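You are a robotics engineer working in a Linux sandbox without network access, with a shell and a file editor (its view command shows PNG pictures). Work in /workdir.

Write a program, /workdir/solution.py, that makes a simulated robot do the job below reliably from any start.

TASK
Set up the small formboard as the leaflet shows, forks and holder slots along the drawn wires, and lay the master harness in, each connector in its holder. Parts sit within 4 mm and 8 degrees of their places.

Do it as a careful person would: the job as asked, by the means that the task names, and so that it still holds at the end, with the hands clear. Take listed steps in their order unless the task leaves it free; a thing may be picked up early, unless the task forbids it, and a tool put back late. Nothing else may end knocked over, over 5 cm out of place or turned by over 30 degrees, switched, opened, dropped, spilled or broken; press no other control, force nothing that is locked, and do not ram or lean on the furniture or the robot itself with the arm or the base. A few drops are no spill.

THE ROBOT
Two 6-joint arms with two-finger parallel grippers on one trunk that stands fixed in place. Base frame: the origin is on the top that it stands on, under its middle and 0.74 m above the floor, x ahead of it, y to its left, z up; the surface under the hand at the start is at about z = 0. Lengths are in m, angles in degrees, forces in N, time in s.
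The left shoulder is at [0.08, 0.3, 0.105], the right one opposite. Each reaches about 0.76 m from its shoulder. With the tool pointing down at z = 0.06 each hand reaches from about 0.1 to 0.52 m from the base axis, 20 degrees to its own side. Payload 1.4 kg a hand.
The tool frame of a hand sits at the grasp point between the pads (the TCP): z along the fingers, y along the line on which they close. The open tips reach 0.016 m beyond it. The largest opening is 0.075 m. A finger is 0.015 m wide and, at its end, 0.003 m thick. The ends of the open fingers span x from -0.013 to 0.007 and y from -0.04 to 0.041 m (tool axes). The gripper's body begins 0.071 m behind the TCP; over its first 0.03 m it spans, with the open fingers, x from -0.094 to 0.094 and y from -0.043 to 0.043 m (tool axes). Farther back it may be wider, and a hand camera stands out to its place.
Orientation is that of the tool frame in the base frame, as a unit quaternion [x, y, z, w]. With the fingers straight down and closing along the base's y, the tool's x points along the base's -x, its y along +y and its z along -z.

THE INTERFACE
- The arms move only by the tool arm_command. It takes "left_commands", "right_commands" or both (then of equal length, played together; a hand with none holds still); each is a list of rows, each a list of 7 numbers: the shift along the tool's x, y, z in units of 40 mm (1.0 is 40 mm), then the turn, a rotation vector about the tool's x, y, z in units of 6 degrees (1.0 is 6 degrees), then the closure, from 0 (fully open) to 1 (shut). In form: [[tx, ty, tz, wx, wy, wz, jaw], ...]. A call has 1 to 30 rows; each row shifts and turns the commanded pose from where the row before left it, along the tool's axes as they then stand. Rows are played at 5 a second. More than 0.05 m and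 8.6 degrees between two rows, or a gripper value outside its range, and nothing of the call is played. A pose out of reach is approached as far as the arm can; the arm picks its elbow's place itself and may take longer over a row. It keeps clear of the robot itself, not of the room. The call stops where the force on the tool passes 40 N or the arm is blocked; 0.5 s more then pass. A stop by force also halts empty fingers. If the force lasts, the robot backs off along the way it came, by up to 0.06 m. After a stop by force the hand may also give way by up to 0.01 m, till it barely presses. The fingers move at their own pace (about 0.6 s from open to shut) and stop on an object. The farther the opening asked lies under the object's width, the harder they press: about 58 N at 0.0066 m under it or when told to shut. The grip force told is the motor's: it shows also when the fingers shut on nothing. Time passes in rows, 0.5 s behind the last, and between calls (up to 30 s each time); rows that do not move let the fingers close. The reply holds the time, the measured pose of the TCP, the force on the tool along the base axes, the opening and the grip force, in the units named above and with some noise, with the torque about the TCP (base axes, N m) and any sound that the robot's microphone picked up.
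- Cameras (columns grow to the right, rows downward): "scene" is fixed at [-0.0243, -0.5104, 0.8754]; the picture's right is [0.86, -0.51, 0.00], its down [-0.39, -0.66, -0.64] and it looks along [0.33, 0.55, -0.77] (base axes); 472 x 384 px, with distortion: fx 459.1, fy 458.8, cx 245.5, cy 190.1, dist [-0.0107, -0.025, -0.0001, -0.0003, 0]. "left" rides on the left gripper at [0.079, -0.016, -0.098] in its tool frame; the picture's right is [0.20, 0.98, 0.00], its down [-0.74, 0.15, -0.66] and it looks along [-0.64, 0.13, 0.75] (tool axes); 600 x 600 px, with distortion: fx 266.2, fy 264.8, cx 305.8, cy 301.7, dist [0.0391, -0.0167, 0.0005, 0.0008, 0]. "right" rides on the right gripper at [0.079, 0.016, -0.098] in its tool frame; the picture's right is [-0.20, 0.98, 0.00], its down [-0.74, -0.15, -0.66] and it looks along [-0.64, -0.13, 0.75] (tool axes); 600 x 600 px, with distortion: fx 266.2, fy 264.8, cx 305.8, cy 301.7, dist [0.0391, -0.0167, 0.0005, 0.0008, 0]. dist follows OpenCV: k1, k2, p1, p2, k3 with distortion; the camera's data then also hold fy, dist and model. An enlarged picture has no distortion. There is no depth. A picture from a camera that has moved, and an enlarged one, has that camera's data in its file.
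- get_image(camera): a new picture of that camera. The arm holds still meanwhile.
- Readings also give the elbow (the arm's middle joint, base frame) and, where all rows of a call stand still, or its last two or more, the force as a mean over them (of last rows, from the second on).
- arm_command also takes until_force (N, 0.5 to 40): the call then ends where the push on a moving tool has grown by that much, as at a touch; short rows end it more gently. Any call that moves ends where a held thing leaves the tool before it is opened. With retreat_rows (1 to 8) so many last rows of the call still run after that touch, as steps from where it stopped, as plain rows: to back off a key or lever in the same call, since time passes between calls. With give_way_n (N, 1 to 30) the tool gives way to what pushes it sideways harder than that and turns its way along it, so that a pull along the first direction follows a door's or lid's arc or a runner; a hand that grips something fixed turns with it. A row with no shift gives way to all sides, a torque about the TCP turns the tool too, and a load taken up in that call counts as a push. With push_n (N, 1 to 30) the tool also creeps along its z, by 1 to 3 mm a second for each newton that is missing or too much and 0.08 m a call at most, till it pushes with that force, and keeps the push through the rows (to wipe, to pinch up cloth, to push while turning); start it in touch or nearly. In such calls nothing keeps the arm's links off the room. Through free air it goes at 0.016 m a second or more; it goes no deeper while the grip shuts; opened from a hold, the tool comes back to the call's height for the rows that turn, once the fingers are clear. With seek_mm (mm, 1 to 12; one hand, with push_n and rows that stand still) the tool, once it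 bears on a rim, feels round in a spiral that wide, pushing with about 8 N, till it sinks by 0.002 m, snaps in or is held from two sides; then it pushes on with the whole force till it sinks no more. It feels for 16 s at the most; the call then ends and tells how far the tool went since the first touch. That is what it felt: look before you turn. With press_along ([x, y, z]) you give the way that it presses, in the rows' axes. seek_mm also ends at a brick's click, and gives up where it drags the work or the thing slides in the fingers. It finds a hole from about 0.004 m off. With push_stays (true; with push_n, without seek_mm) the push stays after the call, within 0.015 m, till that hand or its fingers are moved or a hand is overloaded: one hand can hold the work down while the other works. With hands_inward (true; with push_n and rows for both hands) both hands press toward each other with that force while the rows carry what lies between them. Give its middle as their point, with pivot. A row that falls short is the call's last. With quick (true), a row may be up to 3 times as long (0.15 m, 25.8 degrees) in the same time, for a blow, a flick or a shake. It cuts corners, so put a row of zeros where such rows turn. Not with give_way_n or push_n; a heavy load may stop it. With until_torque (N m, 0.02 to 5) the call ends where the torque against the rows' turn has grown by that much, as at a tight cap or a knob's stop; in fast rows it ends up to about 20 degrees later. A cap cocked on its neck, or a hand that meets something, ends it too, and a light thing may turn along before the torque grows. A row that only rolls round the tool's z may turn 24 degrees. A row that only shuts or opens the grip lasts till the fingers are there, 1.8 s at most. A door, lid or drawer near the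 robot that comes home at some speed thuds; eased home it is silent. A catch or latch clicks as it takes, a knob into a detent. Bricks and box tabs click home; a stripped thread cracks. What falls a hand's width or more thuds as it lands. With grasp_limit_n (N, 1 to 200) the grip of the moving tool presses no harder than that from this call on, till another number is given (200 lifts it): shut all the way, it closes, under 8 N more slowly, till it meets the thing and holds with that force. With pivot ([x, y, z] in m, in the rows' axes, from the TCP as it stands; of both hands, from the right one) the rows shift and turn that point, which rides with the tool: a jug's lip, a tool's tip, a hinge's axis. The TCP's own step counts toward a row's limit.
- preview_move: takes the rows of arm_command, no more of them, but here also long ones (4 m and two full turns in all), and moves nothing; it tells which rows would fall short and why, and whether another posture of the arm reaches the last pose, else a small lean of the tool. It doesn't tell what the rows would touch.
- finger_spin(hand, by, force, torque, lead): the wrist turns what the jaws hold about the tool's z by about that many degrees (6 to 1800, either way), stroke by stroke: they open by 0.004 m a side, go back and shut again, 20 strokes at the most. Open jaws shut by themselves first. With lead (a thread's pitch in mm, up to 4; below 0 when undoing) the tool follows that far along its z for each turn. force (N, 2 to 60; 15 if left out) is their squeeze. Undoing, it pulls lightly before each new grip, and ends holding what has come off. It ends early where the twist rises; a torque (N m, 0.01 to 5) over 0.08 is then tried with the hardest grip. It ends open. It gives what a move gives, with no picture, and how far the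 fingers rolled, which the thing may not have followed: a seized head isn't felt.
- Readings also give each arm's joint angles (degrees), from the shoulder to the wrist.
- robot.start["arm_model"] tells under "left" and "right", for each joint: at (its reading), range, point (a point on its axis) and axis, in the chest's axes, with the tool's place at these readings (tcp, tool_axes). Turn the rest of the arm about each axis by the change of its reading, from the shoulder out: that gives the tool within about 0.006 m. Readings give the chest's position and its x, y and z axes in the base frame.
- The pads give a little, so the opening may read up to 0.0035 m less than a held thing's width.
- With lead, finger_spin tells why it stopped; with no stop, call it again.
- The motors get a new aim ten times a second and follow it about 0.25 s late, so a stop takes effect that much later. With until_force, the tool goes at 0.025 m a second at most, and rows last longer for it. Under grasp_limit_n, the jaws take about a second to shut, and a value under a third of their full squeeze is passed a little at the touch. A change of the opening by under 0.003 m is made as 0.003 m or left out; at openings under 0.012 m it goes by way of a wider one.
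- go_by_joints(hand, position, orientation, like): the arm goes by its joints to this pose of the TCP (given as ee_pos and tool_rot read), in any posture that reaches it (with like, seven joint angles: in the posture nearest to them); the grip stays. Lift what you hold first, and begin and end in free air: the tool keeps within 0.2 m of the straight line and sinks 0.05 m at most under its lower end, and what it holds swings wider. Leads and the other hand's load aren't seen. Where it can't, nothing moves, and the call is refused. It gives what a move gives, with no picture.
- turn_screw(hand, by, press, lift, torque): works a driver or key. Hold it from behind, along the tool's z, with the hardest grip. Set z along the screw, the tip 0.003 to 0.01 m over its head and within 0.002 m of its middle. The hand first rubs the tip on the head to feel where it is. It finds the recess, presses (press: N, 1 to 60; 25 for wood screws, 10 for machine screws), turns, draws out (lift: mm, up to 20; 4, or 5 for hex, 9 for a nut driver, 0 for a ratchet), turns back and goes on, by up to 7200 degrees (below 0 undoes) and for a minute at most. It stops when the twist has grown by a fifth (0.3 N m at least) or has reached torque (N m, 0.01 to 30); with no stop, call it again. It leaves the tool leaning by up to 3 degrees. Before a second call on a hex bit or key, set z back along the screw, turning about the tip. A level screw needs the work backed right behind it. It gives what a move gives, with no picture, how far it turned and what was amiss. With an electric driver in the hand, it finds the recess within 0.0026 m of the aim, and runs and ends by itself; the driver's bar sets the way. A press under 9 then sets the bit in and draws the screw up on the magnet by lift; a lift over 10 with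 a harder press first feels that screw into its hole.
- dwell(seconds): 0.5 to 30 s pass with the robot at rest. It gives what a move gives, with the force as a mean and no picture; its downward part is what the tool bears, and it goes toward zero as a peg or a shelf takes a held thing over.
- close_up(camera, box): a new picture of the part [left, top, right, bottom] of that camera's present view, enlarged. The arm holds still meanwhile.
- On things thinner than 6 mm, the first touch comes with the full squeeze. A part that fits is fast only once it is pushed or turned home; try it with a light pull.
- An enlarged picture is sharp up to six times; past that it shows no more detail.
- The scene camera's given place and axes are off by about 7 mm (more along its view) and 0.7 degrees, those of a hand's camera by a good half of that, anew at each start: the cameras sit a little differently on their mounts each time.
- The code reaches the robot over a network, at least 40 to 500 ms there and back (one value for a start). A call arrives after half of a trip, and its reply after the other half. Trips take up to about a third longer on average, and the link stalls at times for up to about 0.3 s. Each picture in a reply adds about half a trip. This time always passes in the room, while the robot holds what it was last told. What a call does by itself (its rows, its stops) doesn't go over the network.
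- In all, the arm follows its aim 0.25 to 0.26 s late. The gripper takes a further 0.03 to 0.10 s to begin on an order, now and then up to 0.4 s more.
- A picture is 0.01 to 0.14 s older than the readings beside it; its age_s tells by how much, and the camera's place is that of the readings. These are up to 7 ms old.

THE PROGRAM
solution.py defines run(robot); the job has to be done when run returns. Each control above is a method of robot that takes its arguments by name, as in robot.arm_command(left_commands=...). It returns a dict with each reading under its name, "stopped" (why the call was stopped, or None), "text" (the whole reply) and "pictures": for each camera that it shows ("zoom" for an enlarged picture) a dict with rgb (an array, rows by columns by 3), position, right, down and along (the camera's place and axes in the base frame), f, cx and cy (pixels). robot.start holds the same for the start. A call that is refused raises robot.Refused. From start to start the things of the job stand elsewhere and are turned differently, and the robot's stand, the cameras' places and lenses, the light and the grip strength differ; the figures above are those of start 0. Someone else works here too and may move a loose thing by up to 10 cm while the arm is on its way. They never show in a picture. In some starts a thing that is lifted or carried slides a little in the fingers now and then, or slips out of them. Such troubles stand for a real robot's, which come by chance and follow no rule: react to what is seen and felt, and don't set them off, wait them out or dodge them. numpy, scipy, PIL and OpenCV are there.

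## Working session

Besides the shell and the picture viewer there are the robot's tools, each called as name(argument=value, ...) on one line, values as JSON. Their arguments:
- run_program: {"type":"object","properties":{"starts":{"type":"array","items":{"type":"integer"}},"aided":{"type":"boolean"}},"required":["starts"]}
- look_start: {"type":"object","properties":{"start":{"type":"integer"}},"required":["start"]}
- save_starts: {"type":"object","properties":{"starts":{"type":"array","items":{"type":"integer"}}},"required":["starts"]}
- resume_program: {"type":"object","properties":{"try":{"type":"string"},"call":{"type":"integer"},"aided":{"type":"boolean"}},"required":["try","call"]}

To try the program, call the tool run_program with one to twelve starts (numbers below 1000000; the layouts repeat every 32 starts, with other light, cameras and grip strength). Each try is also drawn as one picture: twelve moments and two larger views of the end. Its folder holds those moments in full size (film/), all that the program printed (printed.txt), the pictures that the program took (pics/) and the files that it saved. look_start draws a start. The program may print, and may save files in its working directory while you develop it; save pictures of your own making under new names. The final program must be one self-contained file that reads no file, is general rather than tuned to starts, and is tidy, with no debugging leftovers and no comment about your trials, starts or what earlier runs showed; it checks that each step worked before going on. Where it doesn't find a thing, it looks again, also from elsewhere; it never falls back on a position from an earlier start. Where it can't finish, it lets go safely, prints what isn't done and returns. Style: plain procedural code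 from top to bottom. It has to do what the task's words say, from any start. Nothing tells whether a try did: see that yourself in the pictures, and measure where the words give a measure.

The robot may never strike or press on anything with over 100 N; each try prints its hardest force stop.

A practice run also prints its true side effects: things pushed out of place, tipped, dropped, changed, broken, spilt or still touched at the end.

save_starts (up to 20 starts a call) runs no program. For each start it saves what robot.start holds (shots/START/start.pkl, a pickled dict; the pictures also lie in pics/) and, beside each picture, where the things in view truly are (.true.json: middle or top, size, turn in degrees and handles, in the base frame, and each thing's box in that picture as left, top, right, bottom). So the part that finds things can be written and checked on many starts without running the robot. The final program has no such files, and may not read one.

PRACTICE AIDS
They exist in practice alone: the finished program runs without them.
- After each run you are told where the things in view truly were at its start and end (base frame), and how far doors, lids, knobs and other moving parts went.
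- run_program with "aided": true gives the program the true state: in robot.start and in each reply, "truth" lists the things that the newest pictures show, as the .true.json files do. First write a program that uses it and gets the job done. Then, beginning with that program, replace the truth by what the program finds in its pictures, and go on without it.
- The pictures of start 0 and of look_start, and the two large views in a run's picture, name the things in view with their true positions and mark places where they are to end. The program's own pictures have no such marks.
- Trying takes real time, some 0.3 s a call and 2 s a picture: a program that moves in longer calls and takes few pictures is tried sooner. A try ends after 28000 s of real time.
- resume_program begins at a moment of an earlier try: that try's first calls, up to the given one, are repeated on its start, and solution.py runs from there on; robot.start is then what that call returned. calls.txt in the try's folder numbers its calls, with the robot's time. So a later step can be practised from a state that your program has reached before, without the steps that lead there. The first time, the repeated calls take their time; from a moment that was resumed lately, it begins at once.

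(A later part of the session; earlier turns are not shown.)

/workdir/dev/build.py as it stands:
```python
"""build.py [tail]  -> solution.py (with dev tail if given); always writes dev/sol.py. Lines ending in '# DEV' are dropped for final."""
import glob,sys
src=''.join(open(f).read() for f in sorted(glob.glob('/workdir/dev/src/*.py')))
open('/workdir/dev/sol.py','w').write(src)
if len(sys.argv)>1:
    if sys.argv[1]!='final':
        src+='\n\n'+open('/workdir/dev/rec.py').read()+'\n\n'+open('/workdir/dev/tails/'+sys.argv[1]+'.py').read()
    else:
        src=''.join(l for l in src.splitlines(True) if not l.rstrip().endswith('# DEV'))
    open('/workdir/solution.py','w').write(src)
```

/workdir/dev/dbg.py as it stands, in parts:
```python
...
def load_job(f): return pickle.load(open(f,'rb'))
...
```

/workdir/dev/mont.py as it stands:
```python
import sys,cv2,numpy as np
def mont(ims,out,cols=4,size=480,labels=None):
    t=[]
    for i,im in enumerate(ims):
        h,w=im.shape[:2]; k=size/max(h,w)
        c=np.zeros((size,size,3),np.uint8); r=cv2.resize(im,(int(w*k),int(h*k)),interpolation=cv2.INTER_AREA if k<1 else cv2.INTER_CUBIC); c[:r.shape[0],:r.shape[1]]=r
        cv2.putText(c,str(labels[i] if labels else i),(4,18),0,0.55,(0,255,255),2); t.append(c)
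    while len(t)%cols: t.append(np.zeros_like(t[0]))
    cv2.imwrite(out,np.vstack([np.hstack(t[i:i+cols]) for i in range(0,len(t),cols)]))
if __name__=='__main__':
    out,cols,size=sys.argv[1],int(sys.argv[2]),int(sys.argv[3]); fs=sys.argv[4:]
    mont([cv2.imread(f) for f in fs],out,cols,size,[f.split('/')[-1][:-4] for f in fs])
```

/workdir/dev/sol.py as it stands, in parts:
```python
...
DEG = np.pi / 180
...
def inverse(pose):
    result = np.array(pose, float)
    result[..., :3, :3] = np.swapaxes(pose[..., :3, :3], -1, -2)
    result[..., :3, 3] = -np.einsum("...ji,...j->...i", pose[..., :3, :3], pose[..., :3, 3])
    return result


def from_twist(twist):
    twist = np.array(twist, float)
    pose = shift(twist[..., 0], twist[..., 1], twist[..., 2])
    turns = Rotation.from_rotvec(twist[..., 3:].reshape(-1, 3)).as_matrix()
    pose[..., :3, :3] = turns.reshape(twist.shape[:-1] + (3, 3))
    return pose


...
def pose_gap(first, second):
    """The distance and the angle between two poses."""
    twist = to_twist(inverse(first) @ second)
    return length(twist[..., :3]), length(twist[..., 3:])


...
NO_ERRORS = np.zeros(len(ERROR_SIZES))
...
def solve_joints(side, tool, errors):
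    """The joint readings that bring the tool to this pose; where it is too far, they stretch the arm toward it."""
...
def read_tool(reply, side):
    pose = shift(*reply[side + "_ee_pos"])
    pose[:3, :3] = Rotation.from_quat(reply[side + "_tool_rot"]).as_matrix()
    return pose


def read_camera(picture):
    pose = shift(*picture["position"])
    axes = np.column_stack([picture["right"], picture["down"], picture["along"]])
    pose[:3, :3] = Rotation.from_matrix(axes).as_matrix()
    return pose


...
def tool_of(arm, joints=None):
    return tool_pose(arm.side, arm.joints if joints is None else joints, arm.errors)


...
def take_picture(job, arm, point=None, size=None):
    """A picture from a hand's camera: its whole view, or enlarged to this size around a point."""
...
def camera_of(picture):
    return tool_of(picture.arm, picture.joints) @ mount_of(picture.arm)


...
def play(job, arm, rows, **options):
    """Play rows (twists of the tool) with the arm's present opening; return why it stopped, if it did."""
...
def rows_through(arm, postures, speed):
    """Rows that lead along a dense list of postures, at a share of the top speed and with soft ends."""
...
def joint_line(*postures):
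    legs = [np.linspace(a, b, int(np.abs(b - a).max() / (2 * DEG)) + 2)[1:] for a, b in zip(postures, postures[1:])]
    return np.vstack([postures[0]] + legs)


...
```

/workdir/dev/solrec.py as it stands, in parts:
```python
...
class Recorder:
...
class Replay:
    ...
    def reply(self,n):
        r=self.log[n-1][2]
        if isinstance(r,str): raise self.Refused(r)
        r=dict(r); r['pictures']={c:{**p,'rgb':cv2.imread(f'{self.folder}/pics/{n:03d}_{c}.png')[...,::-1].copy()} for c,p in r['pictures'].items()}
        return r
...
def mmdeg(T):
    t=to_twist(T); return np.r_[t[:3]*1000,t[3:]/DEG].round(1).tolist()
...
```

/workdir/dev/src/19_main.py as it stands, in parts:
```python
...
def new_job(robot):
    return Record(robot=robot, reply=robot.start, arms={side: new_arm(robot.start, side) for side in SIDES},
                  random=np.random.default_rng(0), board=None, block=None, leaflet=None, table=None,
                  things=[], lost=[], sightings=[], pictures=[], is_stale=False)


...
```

```bash
cd /workdir/runs; grep -n "0.66\|0.65" 017_start17/log.txt | head -8; awk '/fork \[ 0.6[56]/{f=1} f' 017_start17/log.txt | cut -c1-330 | head -70
```

```text
32:[203 551s]     fit 0.65 0.65 0.29 0.65 0.65 0.65 | 0.65 218 240 [0.2, 0.6, 0.4, -0.5, 0.5, 0.0]
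80:[271 677s]     fit 0.66 0.66 0.29 0.66 0.67 0.66 | 0.66 229 95 [0.8, -0.4, 0.2, -0.0, 0.1, 0.1]
102:[298 730s]     fit 0.66 0.32 0.31 0.66 0.30 0.66 | 0.66 247 229 [0.0, -0.1, -0.1, -0.2, 0.3, -0.0]
124:[326 782s]     fit 0.66 0.66 0.20 0.66 0.33 0.66 | 0.66 211 326 [-0.7, -0.2, -0.5, 0.1, -0.3, -0.0]
141:[359 866s] fork [ 0.669 -0.061  0.014] t0 r w14 tool 60>60 -> block [-112   58] -90 c24.9
143:[360 876s] fork [ 0.669 -0.061  0.014] t0 r w14 tool 60>60 -> block [-112   58] -90 c29.5
145:[362 881s]   LOST fork [ 0.669 -0.061  0.014]
152:[389 956s] fork [ 0.668 -0.062  0.014] t0 r w14 tool 60>60 -> block [-112   58] -90 c37.9
[359 866s] fork [ 0.669 -0.061  0.014] t0 r w14 tool 60>60 -> block [-112   58] -90 c24.9
[360 876s]   SETBACK not taken
[360 876s] fork [ 0.669 -0.061  0.014] t0 r w14 tool 60>60 -> block [-112   58] -90 c29.5
[362 881s]     fit 0.02 | 0.02 6 -705 [0.6, -1.9, -0.2, -0.0, 0.2, 0.4]
[362 881s]   LOST fork [ 0.669 -0.061  0.014]
[362 881s]   SETBACK not taken
[368 898s] fork [ 0.672 -0.061  0.014] t0 r w14 tool 60>60 -> block [-112   58] 90 c34.3
[370 908s]     fit 0.12 | 0.12 46 284 [-2.5, 3.9, 1.1, 3.0, 1.5, 6.3]
[370 908s]   LOST fork [ 0.672 -0.061  0.014]
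[370 908s]   SETBACK not taken
[378 929s] SEARCH ['fork'] [ 0.67242756 -0.06124723  0.03435   ]
[389 956s] fork [ 0.668 -0.062  0.014] t0 r w14 tool 60>60 -> block [-112   58] -90 c37.9
[391 968s]     fit 0.24 | 0.24 68 -376 [1.2, -3.0, -0.0, 0.9, 4.4, -9.1]
[391 968s]   LOST fork [ 0.668 -0.062  0.014]
[391 968s]   SETBACK not taken
[397 986s] fork [ 0.671 -0.062  0.014] t0 r w14 tool 60>60 -> block [-112   58] 90 c43.7
[399 999s]     fit 0.15 | 0.15 42 -380 [-1.0, -1.0, -0.1, 0.1, 1.4, -5.0]
[399 999s]   LOST fork [ 0.671 -0.062  0.014]
[399 999s]   SETBACK not taken
[406 1022s] fork [ 0.669 -0.06   0.014] t0 r w14 tool 60>60 -> block [-112   58] -90 c47.8
[407 1035s]   SETBACK not taken
[407 1035s] fork [ 0.669 -0.06   0.014] t0 r w14 tool 60>60 -> block [-112   58] -90 c52.8
[409 1041s]     fit 0.03 | 0.03 11 -667 [-0.5, 0.6, 0.3, -0.7, -0.1, 3.3]
[409 1041s]   LOST fork [ 0.669 -0.06   0.014]
[409 1041s]   SETBACK not taken
[414 1054s] red [ 0.594 -0.128  0.014] t0 l w33 tool 60>60 -> block [-112    0] 180 c16.3
[417 1067s]     fit 0.04 | 0.04 18 160 [-3.1, 2.8, 0.3, 0.1, -0.3, 1.0]
[417 1067s]   LOST red [ 0.594 -0.128  0.014]
[417 1067s]   SETBACK not taken
[422 1082s] red [ 0.593 -0.111  0.017] t90 r w37 tool 55>55 -> None [64 93] -122 c37.1
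[424 1095s]     fit 0.17 | 0.17 80 594 [-0.0, -0.6, -0.3, 0.1, 0.8, -2.7]
[424 1095s]   LOST red [ 0.593 -0.111  0.017]
[424 1095s]   SETBACK not taken
[430 1110s] SEARCH ['red'] [ 0.6013115  -0.12023674  0.01663025]
[443 1144s] red [ 0.594 -0.111  0.017] t90 r w37 tool 55>55 -> None [64 93] -122 c42.1
[445 1157s]     fit 0.08 | 0.08 38 209 [-1.4, 0.6, 2.2, -0.3, -8.0, 0.9]
[445 1157s]   LOST red [ 0.594 -0.111  0.017]
[445 1157s]   SETBACK not taken
[451 1170s] red [ 0.593 -0.111  0.017] t90 r w37 tool 55>55 -> None [64 93] -122 c47.1
[453 1184s]     fit 0.38 | 0.38 177 735 [0.7, -0.4, 2.5, 0.2, 3.7, 0.4]
[453 1184s]   gap 0.008 1.9
[459 1193s]     fit 0.54 | 0.54 224 751 [-1.1, 1.0, -0.1, 3.5, 0.3, -0.2]
[459 1193s]   above 414 0.54 1.5
[461 1197s]   down off [ 0.5 -0.1  0.1] ang 0.3 F [-0.8, 0.5, 0.2] w 0.0528 
[462 1199s]   shut off [ 0.5  0.5 -1. ] ang 0.2 F [-0.8, -0.3, 0.3] w 0.0361 
[464 1203s]   lifted off [-2.5 -2.4 -3.6] ang 1.7 F [3.0, 1.3, 0.0] w 0.0361 
[465 1203s]     fit 0.66 0.24 0.22 0.66 0.65 0.53 | 0.66 233 607 [-0.1, 2.2, -1.4, -0.1, 0.2, -0.1]
[465 1203s]     in hand: across 1.2 along -0.5 
[465 1203s]   red [ 0.595 -0.112  0.016] t90 r w37 tool 55>55 -> None [64 93] -122 c23.1
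[469 1220s]     fit 0.00 0.00 0.00 0.00 0.00 0.00 | 0.0 0 0 [0.0, 0.0, -0.0, 0.0, 0.0, 0.0]
[469 1220s]     in hand: UNSEEN
[473 1226s]   entry off [-0.3  0.1 -0.2] ang 0.2 F [1.2, 2.2, -0.4] w 0.0361 
[474 1227s]   lowered off [ 0.3 -0.5 -1.2] ang 0.3 F [0.0, -0.2, 0.4] w 0.0361 
[475 1229s]   eased off [ 0.   0.  -0.1] ang 0.2 F [-0.2, -0.1, -0.3] w 0.0361 
[476 1230s]   opened 0.008 off [0.1 0.9 0.2] ang 0.0 F [0.2, -0.8, -0.3] w 0.0532 
[478 1234s]   LOST red [0.064 0.093 0.017]
[483 1248s] STUCK
[483 1248s] SEARCH ['fork', 'post', 'post', 'green', 'red', 'white', 'orange', 'yellow', 'harness'] None
[543 1389s] harness [0.77] [280.2, 574.3, 9.4, 0.1, -0.2, -12.1] 569.2
[581 1518s] fork [ 0.669 -0.062  0.014] t0 r w14 tool 60>60 -> block [-56   0] -90 c57.0
[582 1527s]   SETBACK not taken
[582 1527s] fork [ 0.669 -0.062  0.014] t0 r w14 tool 60>60 -> block [-56   0] -90 c62.0
[584 1532s]     fit 0.02 | 0.02 4 -658 [1.5, 0.2, 0.1, 0.0, 0.1, 0.3]
[584 1532s]   LOST fork [ 0.669 -0.062  0.014]
[584 1532s]   SETBACK not taken
[586 1536s] SEARCH ['fork'] [ 0.66858783 -0.06160451  0.03435   ]
[597 1559s] fork [ 0.669 -0.061  0.014] t0 r w14 tool 60>60 -> block [-56   0] 90 c66.0
[599 1568s]     fit 0.18 | 0.18 51 -399 [1.7, -2.7, 0.3, 0.7, -1.2, -1.8]
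[599 1568s]   LOST fork [ 0.669 -0.061  0.014]
[599 1568s]   SETBACK not taken
```

```bash
cd /workdir/dev && python3 why.py 017_start28 2>&1 | cut -c1-200; grep -n "stop\|Stop" ../runs/017_start29/log.txt ../runs/017_start25/log.txt | cut -c1-400 | head
```

```text
block [ 0.352 -0.131  0.021] 1.0 board [0.326 0.204 0.026] leaflet [0.522 0.26  0.   ] -87.0
fork [ 0.281 -0.323  0.014] t0 r w23 tool 20>20 -> board [112   0] 0 c0.5
fork [ 0.221 -0.266  0.014] t0 l w14 tool 50>50 -> board [-115    0] 180 c2.4
fork [ 0.122 -0.133  0.014] t0 l w23 tool 10>10 -> board [-35   0] 0 c0.4
fork [ 0.084 -0.057  0.014] t0 l w23 tool 0>0 -> board [30  0] 180 c0.3
fork [ 0.186 -0.258  0.014] t0 r w23 tool 30>30 -> board [108  70] 0 c2.1
fork [0.153 0.22  0.014] t0 l w14 tool 0>0 -> board [-55 -70] 180 c1.3
red [ 0.585 -0.079  0.014] t0 l w33 tool 50>50 -> block [-112    0] 0 c15.6
green [ 0.654 -0.086  0.014] t0 r w33 tool 60>60 -> block [-112   58] 180 c16.1
harness [0.297 0.612 0.011] 48.0 tilt 0.0 0 [('left', 745, np.float64(1.8)), ('right', 0, np.float64(inf))]
white [ 0.283 -0.247  0.017] 175.0 tilt 90.0 0 [('left', 0, np.float64(inf)), ('right', 184, np.float64(1.7))]
green [ 0.239 -0.075  0.021] -179.0 tilt 0.0 1 [('left', 425, np.float64(0.5)), ('right', 398, np.float64(0.5))]
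red [ 0.24  -0.133  0.021] 1.0 tilt 0.0 1 [('left', 325, np.float64(0.6)), ('right', 386, np.float64(0.4))]
yellow [ 0.325 -0.032  0.013] 87.0 tilt 43.0 0 [('left', 155, np.float64(0.7)), ('right', 179, np.float64(1.1))]
fork [ 0.641 -0.001  0.014] 87.0 tilt 0.0 0 [('left', 0, np.float64(inf)), ('right', 0, np.float64(inf))]
    left likely 4354 reach 181 way 181 best room 19.8 20.0
        self 181 30.0
        table 80 30.0
        room 181 30.0
        robot 181 30.0
        base 181 30.0
        standing 2 2.4
        plates 181 29.2
        things 181 30.0
        all 0 0.2
    right likely 4354 reach 147 way 140 best room 16.3 16.5
        self 138 30.0
        table 37 22.2
        room 138 30.0
        robot 138 30.0
        base 138 30.0
        standing 2 2.5
        plates 138 30.0
        things 138 30.0
        all 0 0.2
orange [0.085 0.104 0.014] -162.0 tilt 0.0 0 [('left', 364, np.float64(0.3)), ('right', 288, np.float64(0.5))]
post [ 0.342 -0.301  0.014] 42.0 tilt 0.0 0 [('left', 16, np.float64(2.3)), ('right', 2428, np.float64(0.3))]
post [ 0.42  -0.247  0.014] -4.0 tilt 0.0 0 [('left', 77, np.float64(0.9)), ('right', 2158, np.float64(0.3))]
../runs/017_start29/log.txt:127:[323 815s]   lowered off [ 0.6 -1.5 11.6] ang 0.5 F [-1.0, 0.5, -0.9] w 0.0133 ["stopped in row 9 (right hand): the force on the tool changed by as much as was asked; the commanded pose now lies on the row's line, as far along as the tool got"]
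../runs/017_start29/log.txt:131:[327 824s]   pressed [0. 0. 0.] {'seek_mm': 3.0} off [-4.4  0.1 -1.2] ang 5.0 F [-0.3, -0.1, 1.0] w 0.0133 ['the right tool went since the first touch: [-0.0017, 0.0, -0.0096]', 'stopped in row 6 (right hand): it sank and bears again, or is held from two sides; the commanded pose is now the measured one']
../runs/017_start29/log.txt:174:[381 946s]   lowered off [ 0.4 -1.6 11.4] ang 0.4 F [-1.1, 0.0, -0.5] w 0.0129 ["stopped in row 9 (right hand): the force on the tool changed by as much as was asked; the commanded pose now lies on the row's line, as far along as the tool got"]
../runs/017_start29/log.txt:178:[385 956s]   pressed [0. 0. 0.] {'seek_mm': 3.0} off [-4.4  0.2 -1.7] ang 6.6 F [-1.6, 0.3, 4.4] w 0.0129 ['the right tool went since the first touch: [-0.0031, 0.0011, -0.0102]', 'stopped in row 6 (right hand): the force on the tool passed its limit at 43 N (the readings are from after the stop); the commanded pose is now the measured one']
../runs/017_start29/log.txt:397:[683 1552s]   lowered off [0.1 3.9 5.4] ang 1.4 F [-2.8, -0.4, -0.6] w 0.0323 ["stopped in row 13 (right hand): the force on the tool changed by as much as was asked; the commanded pose now lies on the row's line, as far along as the tool got"]
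```

```bash
cd /workdir/dev && cat kview.py; ls ../runs/017_start17/k | sed -n 28,50p
```

```text
exec(open('/workdir/dev/dbg.py').read())
def truth_at(R,n):
    return R.log[n-1][2].get('truth') or []
def kload(run,n): return pickle.load(open(glob.glob(f'/workdir/runs/{run}/k/{n:04d}_*.pkl')[0],'rb'))
def true_frame(job,y=None):
    """matrix from my frame to the true frame, by the board (true x 0.33, yaw -90)"""
    y=min((0.2,0.1,0.15,0.25,0.05,0.0,0.3),key=lambda v:abs(v-job.board[1,3])) if y is None else y
    return shift(0.33,y,0.026)@turn(Z,-90*DEG)@inverse(job.board)
if __name__=='__main__':
    ims=[];labels=[];Rs={}
    for a in sys.argv[1:]:
        if 'start' in a: run=a; R=Rs.setdefault(run,Replay('/workdir/runs/'+run)); continue
        n=int(a); k=kload(run,n); shape=KINDS[k.thing.kind].shape if hasattr(k,'thing') else (BOARD if k.plate=='board' else BLOCK)
        im=draw_shape(k.picture,shape,k.guesses[0],col=(255,0,255)) if hasattr(k,'guesses') else None
        ims.append(draw_shape(k.picture,shape,k.pose,im))
        P=true_frame(k.job)@k.pose
        near=sorted(truth_at(R,n),key=lambda t:length(np.array(t['centre'])-P[:3,3]))[:1]
        labels.append(f"{n} tilt {np.degrees(np.arccos(k.pose[2,2])):.1f} "+''.join(f"true {t.get('tilt')} yaw {t['yaw']}/{heading(P)/DEG:.1f}" for t in near))
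        print(labels[-1],near and near[0]['centre'],P[:3,3].round(4))
    show(ims,3,500,labels)
0281_fit.pkl
0284_fit.pkl
0289_fit.pkl
0294_fit.pkl
0297_plate.pkl
0298_fit.pkl
0308_plate.pkl
0309_fit.pkl
0311_fit.pkl
0317_fit.pkl
0322_fit.pkl
0325_plate.pkl
0326_fit.pkl
0337_plate.pkl
0338_fit.pkl
0342_fit.pkl
0362_fit.pkl
0370_fit.pkl
0391_fit.pkl
0399_fit.pkl
0409_fit.pkl
0417_fit.pkl
0424_fit.pkl
```

```bash
cd /workdir/dev && python3 kview.py 017_start17 362 370 391 417 424 453 && python3 - <<'E'
exec(open('/workdir/dev/dbg.py').read())
R=Replay('/workdir/runs/017_start17')
for n in (360,361,363,369,371,415,416,418):
    nm,k,r=R.log[n-1]
    if nm=='arm_command':
        s='right' if 'right_commands' in k else 'left'
        print(n,s,len(k[s+'_commands']),r[s+'_ee_pos'],r[s+'_joint angles'],r[s+'_force'],r['stopped'],[l for l in r['text'].splitlines() if not l.startswith(('t:','left_','right_','chest','left joints allow','right joints allow','stops so far'))])
E
```

```text
362 tilt 0.2 true 0 yaw 154.0/-25.6 [0.653, -0.073, 0.027] [ 0.6551 -0.0742  0.0141]
370 tilt 3.4 true 0 yaw 154.0/160.4 [0.653, -0.073, 0.027] [ 0.6595 -0.0775  0.0154]
391 tilt 4.5 true 0 yaw 154.0/-35.0 [0.653, -0.073, 0.027] [ 0.6541 -0.0766  0.0143]
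417 tilt 0.3 true 90 yaw -136.0/118.6 [0.581, -0.125, 0.017] [ 0.578  -0.142   0.0146]
424 tilt 89.8 true 90 yaw -136.0/44.4 [0.581, -0.125, 0.017] [ 0.5779 -0.1214  0.0159]
453 tilt 89.8 true 90 yaw -136.0/47.5 [0.581, -0.125, 0.017] [ 0.5805 -0.1224  0.0161]
360 right 9 [0.6394, -0.1056, 0.0805] [9.3, 69.5, 0.0, 17.1, 57.5, 45.3, -36.1] [1.9, 0.0, -0.2] stopped in row 9 (right hand): the arm was blocked; the commanded pose is now the measured one ['stopped in row 9 (right hand): the arm was blocked; the commanded pose is now the measured one']
361 right 4 [0.6497, -0.0997, 0.102] [9.6, 65.6, 0.0, 22.2, 50.8, 45.1, -35.8] [-3.4, -1.0, -0.6] None []
363 right 20 [0.5529, -0.0448, 0.1045] [34.8, 45.6, 0.0, 52.1, 61.6, 100.2, -103.5] [-14.7, -1.6, 15.0] None []
369 right 14 [0.6502, -0.1037, 0.1014] [9.2, 64.8, 0.0, 24.1, 49.8, 44.7, -35.7] [-0.6, -0.1, 0.6] None []
371 right 14 [0.5579, -0.0733, 0.1418] [24.6, 35.9, 0.0, 59.6, 56.1, 75.6, -98.7] [-3.3, -1.1, 20.3] None []
415 right 18 [0.2011, -0.3503, 0.2062] [-19.1, -35.8, 0.0, 110.4, 79.9, 90.8, 1.5] [0.3, 0.2, 0.1] None []
416 left 23 [0.5672, -0.1142, 0.1224] [34.3, 52.0, 0.0, 48.6, 21.7, 66.3, -15.0] [-2.6, 1.6, -0.3] None []
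418 left 23 [0.2018, 0.3516, 0.2036] [-20.2, -35.3, 0.0, 110.8, 79.5, 89.7, -0.2] [-0.9, 0.4, -0.9] None []
```

View /workdir/dev/v/m.png

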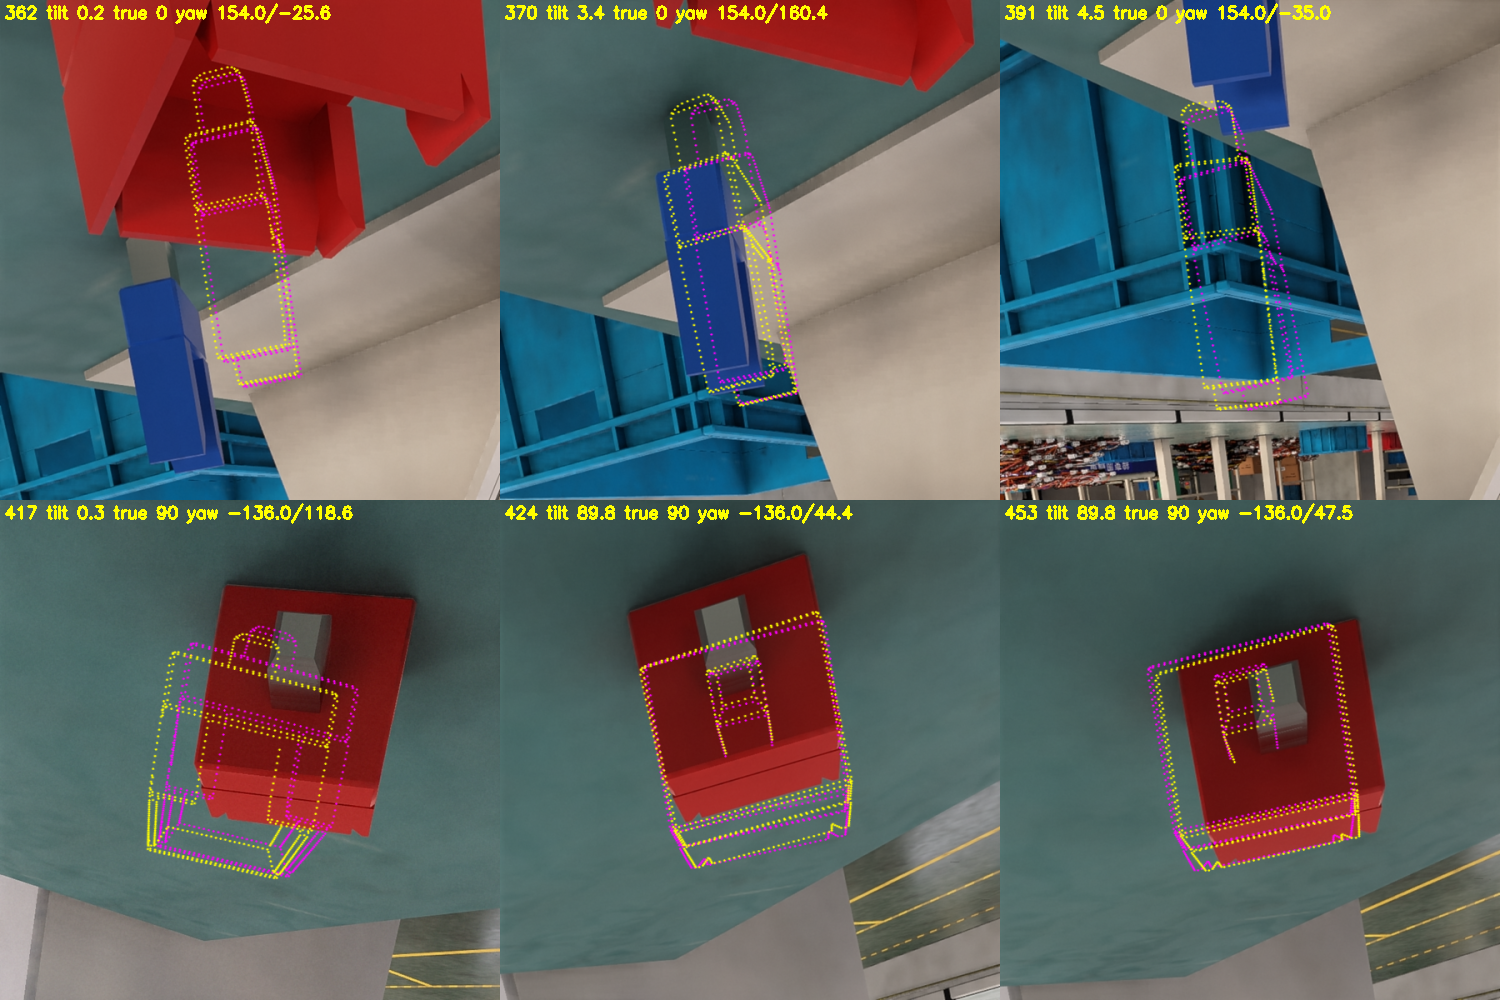

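```bash
cd /workdir/dev && python3 - <<'E'
exec(open('/workdir/dev/dbg.py').read())
R=Replay('/workdir/runs/017_start17'); job=load_job('/workdir/runs/017_start17/job.pkl'); arm=job.arms['right']
cmd=None
for n in list(range(357,365))+list(range(368,372))+list(range(389,393))+list(range(422,426))+list(range(451,462)):
    nm,k,r=R.log[n-1]
    if nm=='arm_command':
        s='right' if 'right_commands' in k else 'left'
        q=solve_joints(s,read_tool(r,s),NO_ERRORS)
        prev=[x for x in R.log[:n-1] if x[0]=='arm_command'][-1][2]; T=read_tool(prev,s)
        for row in k[s+'_commands']: T=T@from_twist(np.r_[np.array(row[:3])*0.04,np.array(row[3:6])*6*DEG])
        print(n,s,r['t'],len(k[s+'_commands']),r[s+'_ee_pos'],r[s+'_joint angles'],(q/DEG).round(1),'cmd',(solve_joints(s,T,NO_ERRORS)/DEG).round(1),mmdeg(inverse(T)@read_tool(r,s)),r[s+'_force'],r['stopped'])
    else:
        p=r['pictures']['zoom']; s=k['camera']; T=read_camera(p)@inverse(job.arms[s].mount)
        print(n,'pic',r.get('t'),p.get('age_s'),T[:3,3].round(4),(solve_joints(s,T,NO_ERRORS)/DEG).round(1))
E
```

```text
357 pic None 0.02 [ 0.5784 -0.1125  0.1218] [18.  40.6 55.1 56.9  8.6 84.8]
358 right 865.9 26 [0.607, -0.0775, 0.0938] [18.3, 50.3, 0.0, 46.2, 50.9, 62.9, -68.3] [ 18.3  50.2  46.5  50.7 -27.2 -68.3] cmd [ 18.3  50.5  46.3  50.8 -27.5 -68.7] [-0.4, -0.5, -1.8, 0.3, 0.2, 0.3] [-0.2, 0.2, -0.3] None
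359 pic None 0.022 [ 0.6062 -0.0762  0.0946] [ 18.5  50.1  46.5  50.7 -27.1 -68.2]
360 right 875.7 9 [0.6394, -0.1056, 0.0805] [9.3, 69.5, 0.0, 17.1, 57.5, 45.3, -36.1] [  9.3  69.   18.2  56.8 -44.8 -36.1] cmd [  9.1  66.5  21.5  53.  -45.2 -35.9] [13.3, 4.6, 5.5, -1.1, 2.0, 1.8] [1.9, 0.0, -0.2] stopped in row 9 (right hand): the arm was blocked; the commanded pose is now the measured one
361 right 881.3 4 [0.6497, -0.0997, 0.102] [9.6, 65.6, 0.0, 22.2, 50.8, 45.1, -35.8] [  9.6  65.2  23.2  50.2 -44.9 -35.8] cmd [  9.7  66.1  22.3  52.1 -44.7 -35.3] [-7.9, -3.7, -3.0, 0.7, -1.2, -1.8] [-3.4, -1.0, -0.6] None
362 pic None 0.03 [ 0.6493 -0.0988  0.103 ] [  9.7  65.   23.2  50.3 -44.8 -35.7]
363 right 886.8 20 [0.5529, -0.0448, 0.1045] [34.8, 45.6, 0.0, 52.1, 61.6, 100.2, -103.5] [  34.8   45.7   52.    61.6   10.2 -103.5] cmd [  34.2   45.5   54.3   52.5    8.2 -105.3] [-4.5, 25.0, -10.0, -7.1, 0.0, 0.2] [-14.7, -1.6, 15.0] None
364 right 888.7 6 [0.6082, -0.0913, 0.1457] [24.3, 47.6, 0.0, 40.4, 63.2, 87.5, -106.8] [  24.3   47.5   40.7   62.9   -2.4 -106.8] cmd [  24.8   47.5   37.5   71.6    0.6 -106.3] [2.2, -21.9, 13.5, 6.1, -1.2, -0.1] [-0.2, -0.6, 0.0] None
368 pic None 0.019 [ 0.6312 -0.1866  0.116 ] [  5.2  54.   34.9  55.5 -14.8  26.7]
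369 right 908.5 14 [0.6502, -0.1037, 0.1014] [9.2, 64.8, 0.0, 24.1, 49.8, 44.7, -35.7] [  9.2  64.9  23.9  50.  -45.1 -35.7] cmd [  9.2  67.9  18.6  54.4 -45.  -35.8] [-7.2, -2.3, -1.6, 0.7, -1.2, -1.4] [-0.6, -0.1, 0.6] None
370 pic None 0.032 [ 0.6482 -0.103   0.0997] [  9.2  64.7  24.5  50.1 -45.2 -35.5]
371 right 912.6 14 [0.5579, -0.0733, 0.1418] [24.6, 35.9, 0.0, 59.6, 56.1, 75.6, -98.7] [ 24.5  36.   59.5  56.2 -14.4 -98.7] cmd [ 24.7  36.4  61.5  56.5 -13.3 -98.2] [-3.1, -15.1, -11.6, 2.8, -0.7, -1.1] [-3.3, -1.1, 20.3] None
389 pic None 0.031 [ 0.566  -0.1137  0.1239] [25.8 43.3 49.6 66.6 32.5 96.5]
390 right 968.2 24 [0.6427, -0.1006, 0.0893] [9.7, 66.7, 0.0, 21.6, 53.4, 45.6, -35.3] [  9.7  66.9  21.3  53.6 -44.4 -35.2] cmd [  9.6  70.   13.8  56.8 -44.7 -35.3] [7.0, 1.9, 2.7, -0.2, 0.8, 0.8] [-2.1, -0.2, -0.5] None
391 pic None 0.045 [ 0.6404 -0.1005  0.0871] [  9.8  66.7  21.8  53.9 -44.4 -35.3]
392 right 973.3 16 [0.5938, -0.0826, 0.1407] [28.6, 43.3, 0.0, 50.9, 55.9, 97.5, -100.2] [  28.6   43.3   51.    55.8    7.5 -100.2] cmd [  28.6   44.6   48.8   59.1    7.4 -100.2] [1.9, -6.8, -3.3, 2.4, 0.5, 0.3] [-2.2, -1.8, -1.4] stopped in row 16 (right hand): the arm was blocked; the commanded pose is now the measured one
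422 pic None 0.012 [ 0.591  -0.1446  0.1141] [  8.2  44.2  53.7  47.3 -33.1 -20.9]
423 right 1095.1 21 [0.5625, -0.1254, 0.0898] [31.1, 63.2, 0.0, 24.5, 81.4, 143.8, 67.5] [31.1 63.3 24.3 81.5 53.8 67.6] cmd [31.1 64.  23.  82.1 53.7 67.7] [-0.6, -1.1, 0.1, 0.1, -0.1, -0.1] [3.4, 3.0, 0.4] None
424 pic None 0.023 [ 0.5619 -0.1244  0.0908] [31.2 62.4 25.8 80.6 53.8 67.6]
425 right 1097.9 7 [0.6035, -0.1749, 0.0936] [17.1, 49.1, 0.0, 45.4, 59.4, 117.0, 63.4] [17.1 49.1 45.6 59.3 27.  63.5] cmd [17.  49.8 44.9 61.  26.9 63.5] [-3.5, 5.5, -2.9, -1.4, -0.8, 0.7] [-5.4, -2.2, -0.8] None
451 pic None 0.038 [ 0.6073 -0.2029  0.0968] [  2.2  42.7  60.8  39.3 -29.   -6.9]
452 right 1184.4 19 [0.5613, -0.1227, 0.0891] [31.3, 62.0, 0.0, 26.7, 80.0, 143.3, 67.3] [31.3 61.9 26.9 79.8 53.3 67.2] cmd [31.2 64.5 21.7 82.7 53.7 67.7] [1.8, -0.7, -1.0, -0.4, 0.2, -0.3] [4.3, 2.1, 0.2] None
453 pic None 0.043 [ 0.5603 -0.1224  0.0898] [31.4 61.6 27.4 79.8 53.2 67.4]
454 right 1186.6 3 [0.5624, -0.1217, 0.0907] [31.4, 61.0, 0.0, 28.4, 78.5, 143.4, 67.2] [31.3 61.  28.4 78.5 53.4 67.3] cmd [31.3 61.9 26.9 79.8 53.3 67.2] [-1.5, 1.3, -1.0, -0.4, -0.2, 0.7] [-3.6, -3.0, -0.1] None
455 right 1189.2 9 [0.5893, -0.1327, 0.0394] [28.7, 60.6, 0.0, 41.3, 60.0, 141.8, 59.1] [28.6 60.7 41.2 60.2 51.7 59.1] cmd [28.7 59.7 42.4 59.1 51.2 58.5] [0.8, -0.9, 2.6, 0.7, -0.2, 0.0] [0.8, 1.0, -1.1] None
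456 right 1190.6 3 [0.5886, -0.1307, 0.0399] [28.8, 60.2, 0.0, 41.7, 59.6, 141.2, 58.5] [28.8 60.  42.1 59.3 51.2 58.4] cmd [28.7 59.7 42.4 59.1 51.2 58.5] [1.4, 0.0, 0.7, 0.1, 0.1, -0.3] [-0.2, 0.4, 0.6] None
457 right 1191.9 3 [0.5891, -0.1302, 0.0424] [28.8, 59.8, 0.0, 42.0, 59.4, 141.2, 58.5] [28.8 59.8 42.1 59.3 51.2 58.4] cmd [28.7 59.7 42.4 59.1 51.2 58.5] [-0.7, 0.4, -0.8, -0.1, -0.1, -0.1] [0.5, -0.2, 0.6] None
458 right 1193.2 3 [0.5887, -0.1313, 0.0417] [28.7, 59.6, 0.0, 42.7, 59.0, 141.2, 58.5] [28.7 59.8 42.3 59.3 51.2 58.6] cmd [28.7 59.7 42.4 59.1 51.2 58.5] [-0.3, -0.6, 0.0, 0.1, 0.0, -0.0] [1.4, 1.6, -0.8] None
459 pic None 0.042 [ 0.5874 -0.1312  0.0423] [28.8 59.2 43.2 59.  51.2 58.6]
460 right 1195.8 6 [0.5894, -0.13, 0.0224] [28.8, 59.9, 0.0, 46.4, 54.8, 141.2, 58.5] [28.8 59.9 46.4 54.8 51.1 58.5] cmd [28.7 60.3 46.4 54.6 51.2 58.5] [-2.3, -0.2, -2.8, -0.2, -0.0, 0.1] [-0.8, -0.6, 0.6] None
461 right 1197.1 3 [0.5892, -0.1306, 0.0194] [28.8, 59.7, 0.0, 47.5, 53.8, 141.2, 58.6] [28.7 59.5 48.  53.4 51.2 58.4] cmd [28.8 59.8 47.2 54.3 51.2 58.6] [-0.3, 0.4, 0.3, -0.2, -0.1, 0.2] [-0.8, 0.5, 0.2] None
```

```bash
cd /workdir/dev && cat > tails/stretch.py <<'E'
def run(robot):
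    job=new_job(Recorder(robot)); arm=job.arms['right']
    def go(q,speed,still=2):
        t=job.reply['t']; rows=rows_through(arm,joint_line(arm.joints,q),speed)+[np.zeros(6)]*still
        st=play(job,arm,rows); print('go',(q/DEG).round(),len(rows),'rows',round(job.reply['t']-t,1),'s',st and st[-60:],mmdeg(inverse(tool_of(arm,q))@tool_of(arm)),job.reply['right_force'])
    def watch(n=6):
        out=[]
        for _ in range(n):
            t=job.reply['t']; play(job,arm,[np.zeros(6)]); out.append(np.r_[job.reply['t']-t,tool_of(arm)[:3,3]*1000,arm.joints[2]/DEG])
        out=np.array(out); print('    dt',out[:,0].round(1),'z',out[:,3].round(1),'x',out[:,1].round(1),'elbow',out[:,4].round(1))
    for speed in (1.0,0.3):
        for e in (50,40,34,30,26,22):
            go(np.array([-10,30,70,50,0,0])*DEG,1.0)
            go(np.array([-10,68-e/2,e,62-e/2,-45,-36])*DEG,speed); watch()
E
python3 build.py stretch
```

```text
(no output)
```

run_program(starts=[17], aided=true)

```text
start 17: the program ran to its end; ended at 180 s after 102 calls; force stops 0; side effects: none; picture: runs/018_start17/film.png
truly, at the start (base frame, m): routing fork middle [0.114, -0.097, 0.027], turned 44.0 degrees; routing fork middle [0.384, -0.245, 0.027], turned 75.0 degrees; routing fork middle [0.468, 0.058, 0.027], turned -78.0 degrees; routing fork middle [0.188, 0.165, 0.027], turned 143.0 degrees; routing fork middle [0.653, -0.073, 0.027], turned 154.0 degrees; routing fork middle [0.234, -0.254, 0.027], turned 79.0 degrees; corner post middle [0.319, -0.281, 0.027], turned -113.0 degrees; corner post middle [0.25, -0.326, 0.027], turned -160.0 degrees; connector holder middle [0.13, -0.245, 0.02], turned -79.0 degrees; connector holder middle [0.117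, 0.029, 0.02], turned -39.0 degrees; connector holder middle [0.271, -0.03, 0.017], turned -90.0 degrees; connector holder middle [0.448, -0.03, 0.017], turned 91.0 degrees; connector holder middle [0.578, -0.137, 0.02], turned -62.0 degrees; master harness middle [0.278, 0.576, 0.009], turned -13.0 degrees; fixture block middle [0.35, -0.135, 0.011], turned -90.0 degrees; leaflet middle [0.623, 0.178, 0.133], turned -84.0 degrees
truly, at the end (base frame, m): routing fork middle [0.114, -0.097, 0.027], turned 44.0 degrees; routing fork middle [0.384, -0.245, 0.027], turned 75.0 degrees; routing fork middle [0.468, 0.058, 0.027], turned -78.0 degrees; routing fork middle [0.188, 0.165, 0.027], turned 143.0 degrees; routing fork middle [0.653, -0.073, 0.027], turned 154.0 degrees; routing fork middle [0.234, -0.254, 0.027], turned 79.0 degrees; corner post middle [0.319, -0.281, 0.027], turned -113.0 degrees; corner post middle [0.25, -0.326, 0.027], turned -160.0 degrees; connector holder middle [0.13, -0.245, 0.02], turned -79.0 degrees; connector holder middle [0.117, 0.029, 0.02], turned -39.0 degrees; connector holder middle [0.271, -0.03, 0.017], turned -90.0 degrees; connector holder middle [0.448, -0.03, 0.017], turned 91.0 degrees; connector holder middle [0.578, -0.137, 0.02], turned -62.0 degrees; master harness middle [0.278, 0.576, 0.009], turned -13.0 degrees; leaflet middle [0.623, 0.178, 0.133], turned -84.0 degrees; fixture block middle [0.35, -0.135, 0.011], turned -90.0 degrees
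red one [15.5, 6.5, 3.3, -1.6, 2.1, 3.0] [2.2, -0.7, 0.3]
    dt [1.4 0.9 1.  0.9 0.9 1. ] z [181.5 181.6 179.8 179.8 179.8 179.8] x [671.6 671.6 671.4 671.4 671.4 671.4] elbow [20.2 20.  18.9 18.9 16.6 16.6]
go [-10.  30.  70.  50.   0.   0.] 13 rows 3.8 s  arm was blocked; the commanded pose is now the measured one [-7.4, 0.9, -1.5, -0.2, -2.6, -0.0] [-4.1, 1.5, -2.0]
go [-10.  43.  50.  37. -45. -36.] 34 rows 8.3 s None [2.0, 1.7, -0.3, -0.2, 0.6, 1.0] [-2.6, 0.8, -0.8]
    dt [0.9 0.9 1.  0.9 0.9 1. ] z [181.4 181.4 181.4 181.4 181.4 181.4] x [652.1 652.1 652.2 652.2 652.2 652.2] elbow [49.5 49.5 49.5 49.5 49.5 49.5]
go [-10.  30.  70.  50.   0.   0.] 13 rows 3.3 s None [-2.5, -0.0, 1.6, -0.2, -0.4, -0.5] [-1.3, 0.2, 0.3]
go [-10.  48.  40.  42. -45. -36.] 34 rows 8.3 s None [0.7, 0.3, -0.4, 0.3, 0.2, 0.7] [-0.8, 0.5, -0.3]
    dt [0.9 0.9 1.  0.9 0.9 0.9] z [187.7 187.7 187.7 187.6 187.6 187.6] x [664.3 664.3 664.3 664.3 664.3 664.3] elbow [40.5 40.5 40.5 40.5 40.5 40.5]
go [-10.  30.  70.  50.   0.   0.] 13 rows 3.4 s None [-1.0, -1.0, 2.2, -0.0, -0.7, -0.5] [2.4, -1.7, 0.8]
go [-10.  51.  34.  45. -45. -36.] 34 rows 8.3 s None [-1.1, -0.8, -1.7, 0.2, 0.1, 0.3] [-1.8, 0.7, 1.0]
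    dt [0.9 0.9 0.9 1.  0.9 1. ] z [192.  192.  191.9 191.9 191.8 191.8] x [669.8 669.8 669.8 669.8 669.8 669.8] elbow [32.8 32.8 32.9 32.9 33.  33. ]
go [-10.  30.  70.  50.   0.   0.] 13 rows 3.4 s None [1.1, 0.8, 1.2, -0.2, -0.0, -0.5] [-3.4, 1.1, -2.2]
go [-10.  53.  30.  47. -45. -36.] 34 rows 8.3 s None [-0.4, -1.6, -1.3, 0.2, -0.2, 0.4] [2.6, 0.0, 1.8]
    dt [0.9 0.9 1.  0.9 0.9 0.9] z [192.3 192.3 192.2 192.1 192.1 192. ] x [672.9 672.9 672.9 672.9 672.9 672.9] elbow [29.9 30.  30.1 30.1 30.1 30.2]
go [-10.  30.  70.  50.   0.   0.] 13 rows 3.4 s None [3.5, -0.3, 4.3, -0.1, 0.5, -0.3] [-1.1, -0.1, -1.6]
go [-10.  55.  26.  49. -45. -36.] 35 rows 8.6 s None [-1.3, -1.7, -1.7, 0.3, 0.1, 0.1] [-1.0, 0.5, -0.7]
    dt [1.  0.9 0.9 1.  0.9 0.9] z [194.6 194.1 194.1 194.1 194.1 194.1] x [674.3 674.2 674.2 674.2 674.2 674.2] elbow [22.9 23.7 23.7 23.8 23.8 23.8]
go [-10.  30.  70.  50.   0.   0.] 13 rows 3.9 s  arm was blocked; the commanded pose is now the measured one [-2.5, 0.3, -1.1, 0.1, -0.7, -0.1] [-2.3, 0.3, -0.7]
go [-10.  57.  22.  51. -45. -36.] 34 rows 8.3 s None [-1.1, -0.3, -0.2, 0.1, -0.1, 0.0] [3.1, 0.0, -0.2]
    dt [0.9 0.9 0.9 1.  0.9 0.9] z [192.9 192.8 192.8 192.8 192.8 192.8] x [676.5 676.5 676.5 676.5 676.4 676.4] elbow [21.3 19.  19.  19.  19.4 19.4]
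```

```bash
cd /workdir/runs && head -26 018_start17/printed.txt | cut -c1-220
```

```text
go [-10.  30.  70.  50.   0.   0.] 8 rows 2.3 s None [1.0, 1.1, -0.9, 0.3, 0.3, 0.1] [-2.3, 0.0, -1.2]
go [-10.  43.  50.  37. -45. -36.] 13 rows 3.3 s None [0.8, -0.2, -0.9, -0.2, -0.2, -0.1] [-1.5, -0.1, -0.5]
    dt [0.9 1.  0.9 0.9 1.  0.9] z [182.9 182.9 182.9 182.9 182.9 182.9] x [653.4 653.4 653.4 653.4 653.4 653.4] elbow [50.4 50.4 50.4 50.4 50.4 50.4]
go [-10.  30.  70.  50.   0.   0.] 13 rows 3.3 s None [-2.2, 0.5, 0.4, -0.4, -0.5, -0.4] [2.3, 0.2, 0.7]
go [-10.  48.  40.  42. -45. -36.] 13 rows 3.4 s None [1.4, -0.6, -0.8, 0.5, 0.4, 0.3] [-3.5, 0.5, -0.7]
    dt [0.9 0.9 0.9 1.  0.9 0.9] z [187.3 187.3 187.3 187.4 187.4 187.4] x [664.5 664.5 664.6 664.6 664.6 664.6] elbow [40.7 40.7 40.6 40.5 40.5 40.5]
go [-10.  30.  70.  50.   0.   0.] 13 rows 3.4 s None [-1.2, -0.2, 1.7, -0.4, -0.1, -0.4] [1.5, 0.8, 0.5]
go [-10.  51.  34.  45. -45. -36.] 13 rows 3.3 s None [-1.1, 0.1, -0.9, 0.4, 0.3, 0.4] [3.0, 0.0, 1.5]
    dt [0.9 1.  0.9 0.9 1.  0.9] z [189.7 189.6 189.6 189.5 189.5 189.5] x [669.2 669.2 669.2 669.2 669.1 669.1] elbow [34.1 34.2 34.2 34.3 34.4 34.4]
go [-10.  30.  70.  50.   0.   0.] 13 rows 3.3 s None [0.2, 0.4, 2.4, 0.0, -0.5, -0.4] [-3.0, 0.2, -2.1]
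go [-10.  53.  30.  47. -45. -36.] 13 rows 3.4 s None [1.0, 0.5, -1.5, -0.3, 0.5, 1.1] [5.4, -0.5, 0.9]
    dt [0.9 0.9 1.  0.9 0.9 1. ] z [191.8 190.  190.  190.  190.1 190.1] x [671.8 671.4 671.4 671.4 671.4 671.3] elbow [26.8 27.8 27.8 27.8 27.7 27.8]
go [-10.  30.  70.  50.   0.   0.] 13 rows 3.3 s None [-0.5, -0.3, 2.8, -0.2, -0.5, -0.4] [-1.4, 0.2, -0.9]
go [-10.  55.  26.  49. -45. -36.] 13 rows 3.8 s  arm was blocked; the commanded pose is now the measured one [11.5, 3.7, 2.2, -0.7, 2.2, 2.5] [2.9, -1.1, -0.8]
    dt [1.5 0.9 0.9 1.  0.9 0.9] z [186.1 186.2 184.7 184.5 184.5 184.5] x [672.8 672.8 672.3 672.3 672.3 672.3] elbow [20.7 20.7 21.4 19.6 19.6 19.6]
go [-10.  30.  70.  50.   0.   0.] 13 rows 3.8 s  arm was blocked; the commanded pose is now the measured one [-6.5, 0.3, -2.3, -0.1, -2.4, -0.1] [-3.5, 0.9, -1.3]
go [-10.  57.  22.  51. -45. -36.] 13 rows 3.9 s  arm was blocked; the commanded pose is now the measured one [15.5, 6.5, 3.3, -1.6, 2.1, 3.0] [2.2, -0.7, 0.3]
    dt [1.4 0.9 1.  0.9 0.9 1. ] z [181.5 181.6 179.8 179.8 179.8 179.8] x [671.6 671.6 671.4 671.4 671.4 671.4] elbow [20.2 20.  18.9 18.9 16.6 16.6]
go [-10.  30.  70.  50.   0.   0.] 13 rows 3.8 s  arm was blocked; the commanded pose is now the measured one [-7.4, 0.9, -1.5, -0.2, -2.6, -0.0] [-4.1, 1.5, -2.0]
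go [-10.  43.  50.  37. -45. -36.] 34 rows 8.3 s None [2.0, 1.7, -0.3, -0.2, 0.6, 1.0] [-2.6, 0.8, -0.8]
    dt [0.9 0.9 1.  0.9 0.9 1. ] z [181.4 181.4 181.4 181.4 181.4 181.4] x [652.1 652.1 652.2 652.2 652.2 652.2] elbow [49.5 49.5 49.5 49.5 49.5 49.5]
go [-10.  30.  70.  50.   0.   0.] 13 rows 3.3 s None [-2.5, -0.0, 1.6, -0.2, -0.4, -0.5] [-1.3, 0.2, 0.3]
go [-10.  48.  40.  42. -45. -36.] 34 rows 8.3 s None [0.7, 0.3, -0.4, 0.3, 0.2, 0.7] [-0.8, 0.5, -0.3]
    dt [0.9 0.9 1.  0.9 0.9 0.9] z [187.7 187.7 187.7 187.6 187.6 187.6] x [664.3 664.3 664.3 664.3 664.3 664.3] elbow [40.5 40.5 40.5 40.5 40.5 40.5]
go [-10.  30.  70.  50.   0.   0.] 13 rows 3.4 s None [-1.0, -1.0, 2.2, -0.0, -0.7, -0.5] [2.4, -1.7, 0.8]
go [-10.  51.  34.  45. -45. -36.] 34 rows 8.3 s None [-1.1, -0.8, -1.7, 0.2, 0.1, 0.3] [-1.8, 0.7, 1.0]
```

```bash
cd /workdir/dev && cat > tails/stretch.py <<'E'
def run(robot):
    job=new_job(Recorder(robot)); arm=job.arms['right']
    def go(q,speed,still=2):
        t=job.reply['t']; rows=rows_through(arm,joint_line(arm.joints,q),speed)+[np.zeros(6)]*still
        st=play(job,arm,rows); return ' '.join(map(str,('go',(q/DEG).round(),speed,st and 'BLOCKED',mmdeg(inverse(tool_of(arm,q))@tool_of(arm)))))
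    def watch(n=5):
        P=[take_picture(job,arm) for _ in range(n)]; g=[np.float32(p.rgb[20:276,170:426].mean(2)) for p in P]
        win=cv2.createHanningWindow((256,256),cv2.CV_32F)
        print('    px',[np.round(cv2.phaseCorrelate(a,g[-1],win)[0],1).tolist() for a in g[:-1]],'read deg',[round(pose_gap(camera_of(p),camera_of(P[-1]))[1]/DEG,2) for p in P[:-1]])
    for speed,e in ((1,50),(1,34),(1,28),(1,22),(0.3,28),(0.3,22)):
        go(np.array([-10,30,70,50,0,0])*DEG,1.0)
        print(go(np.array([-10,72-e/2,e,62-e/2,-45,-36])*DEG,speed)); watch()
E
python3 build.py stretch
```

```text
(no output)
```

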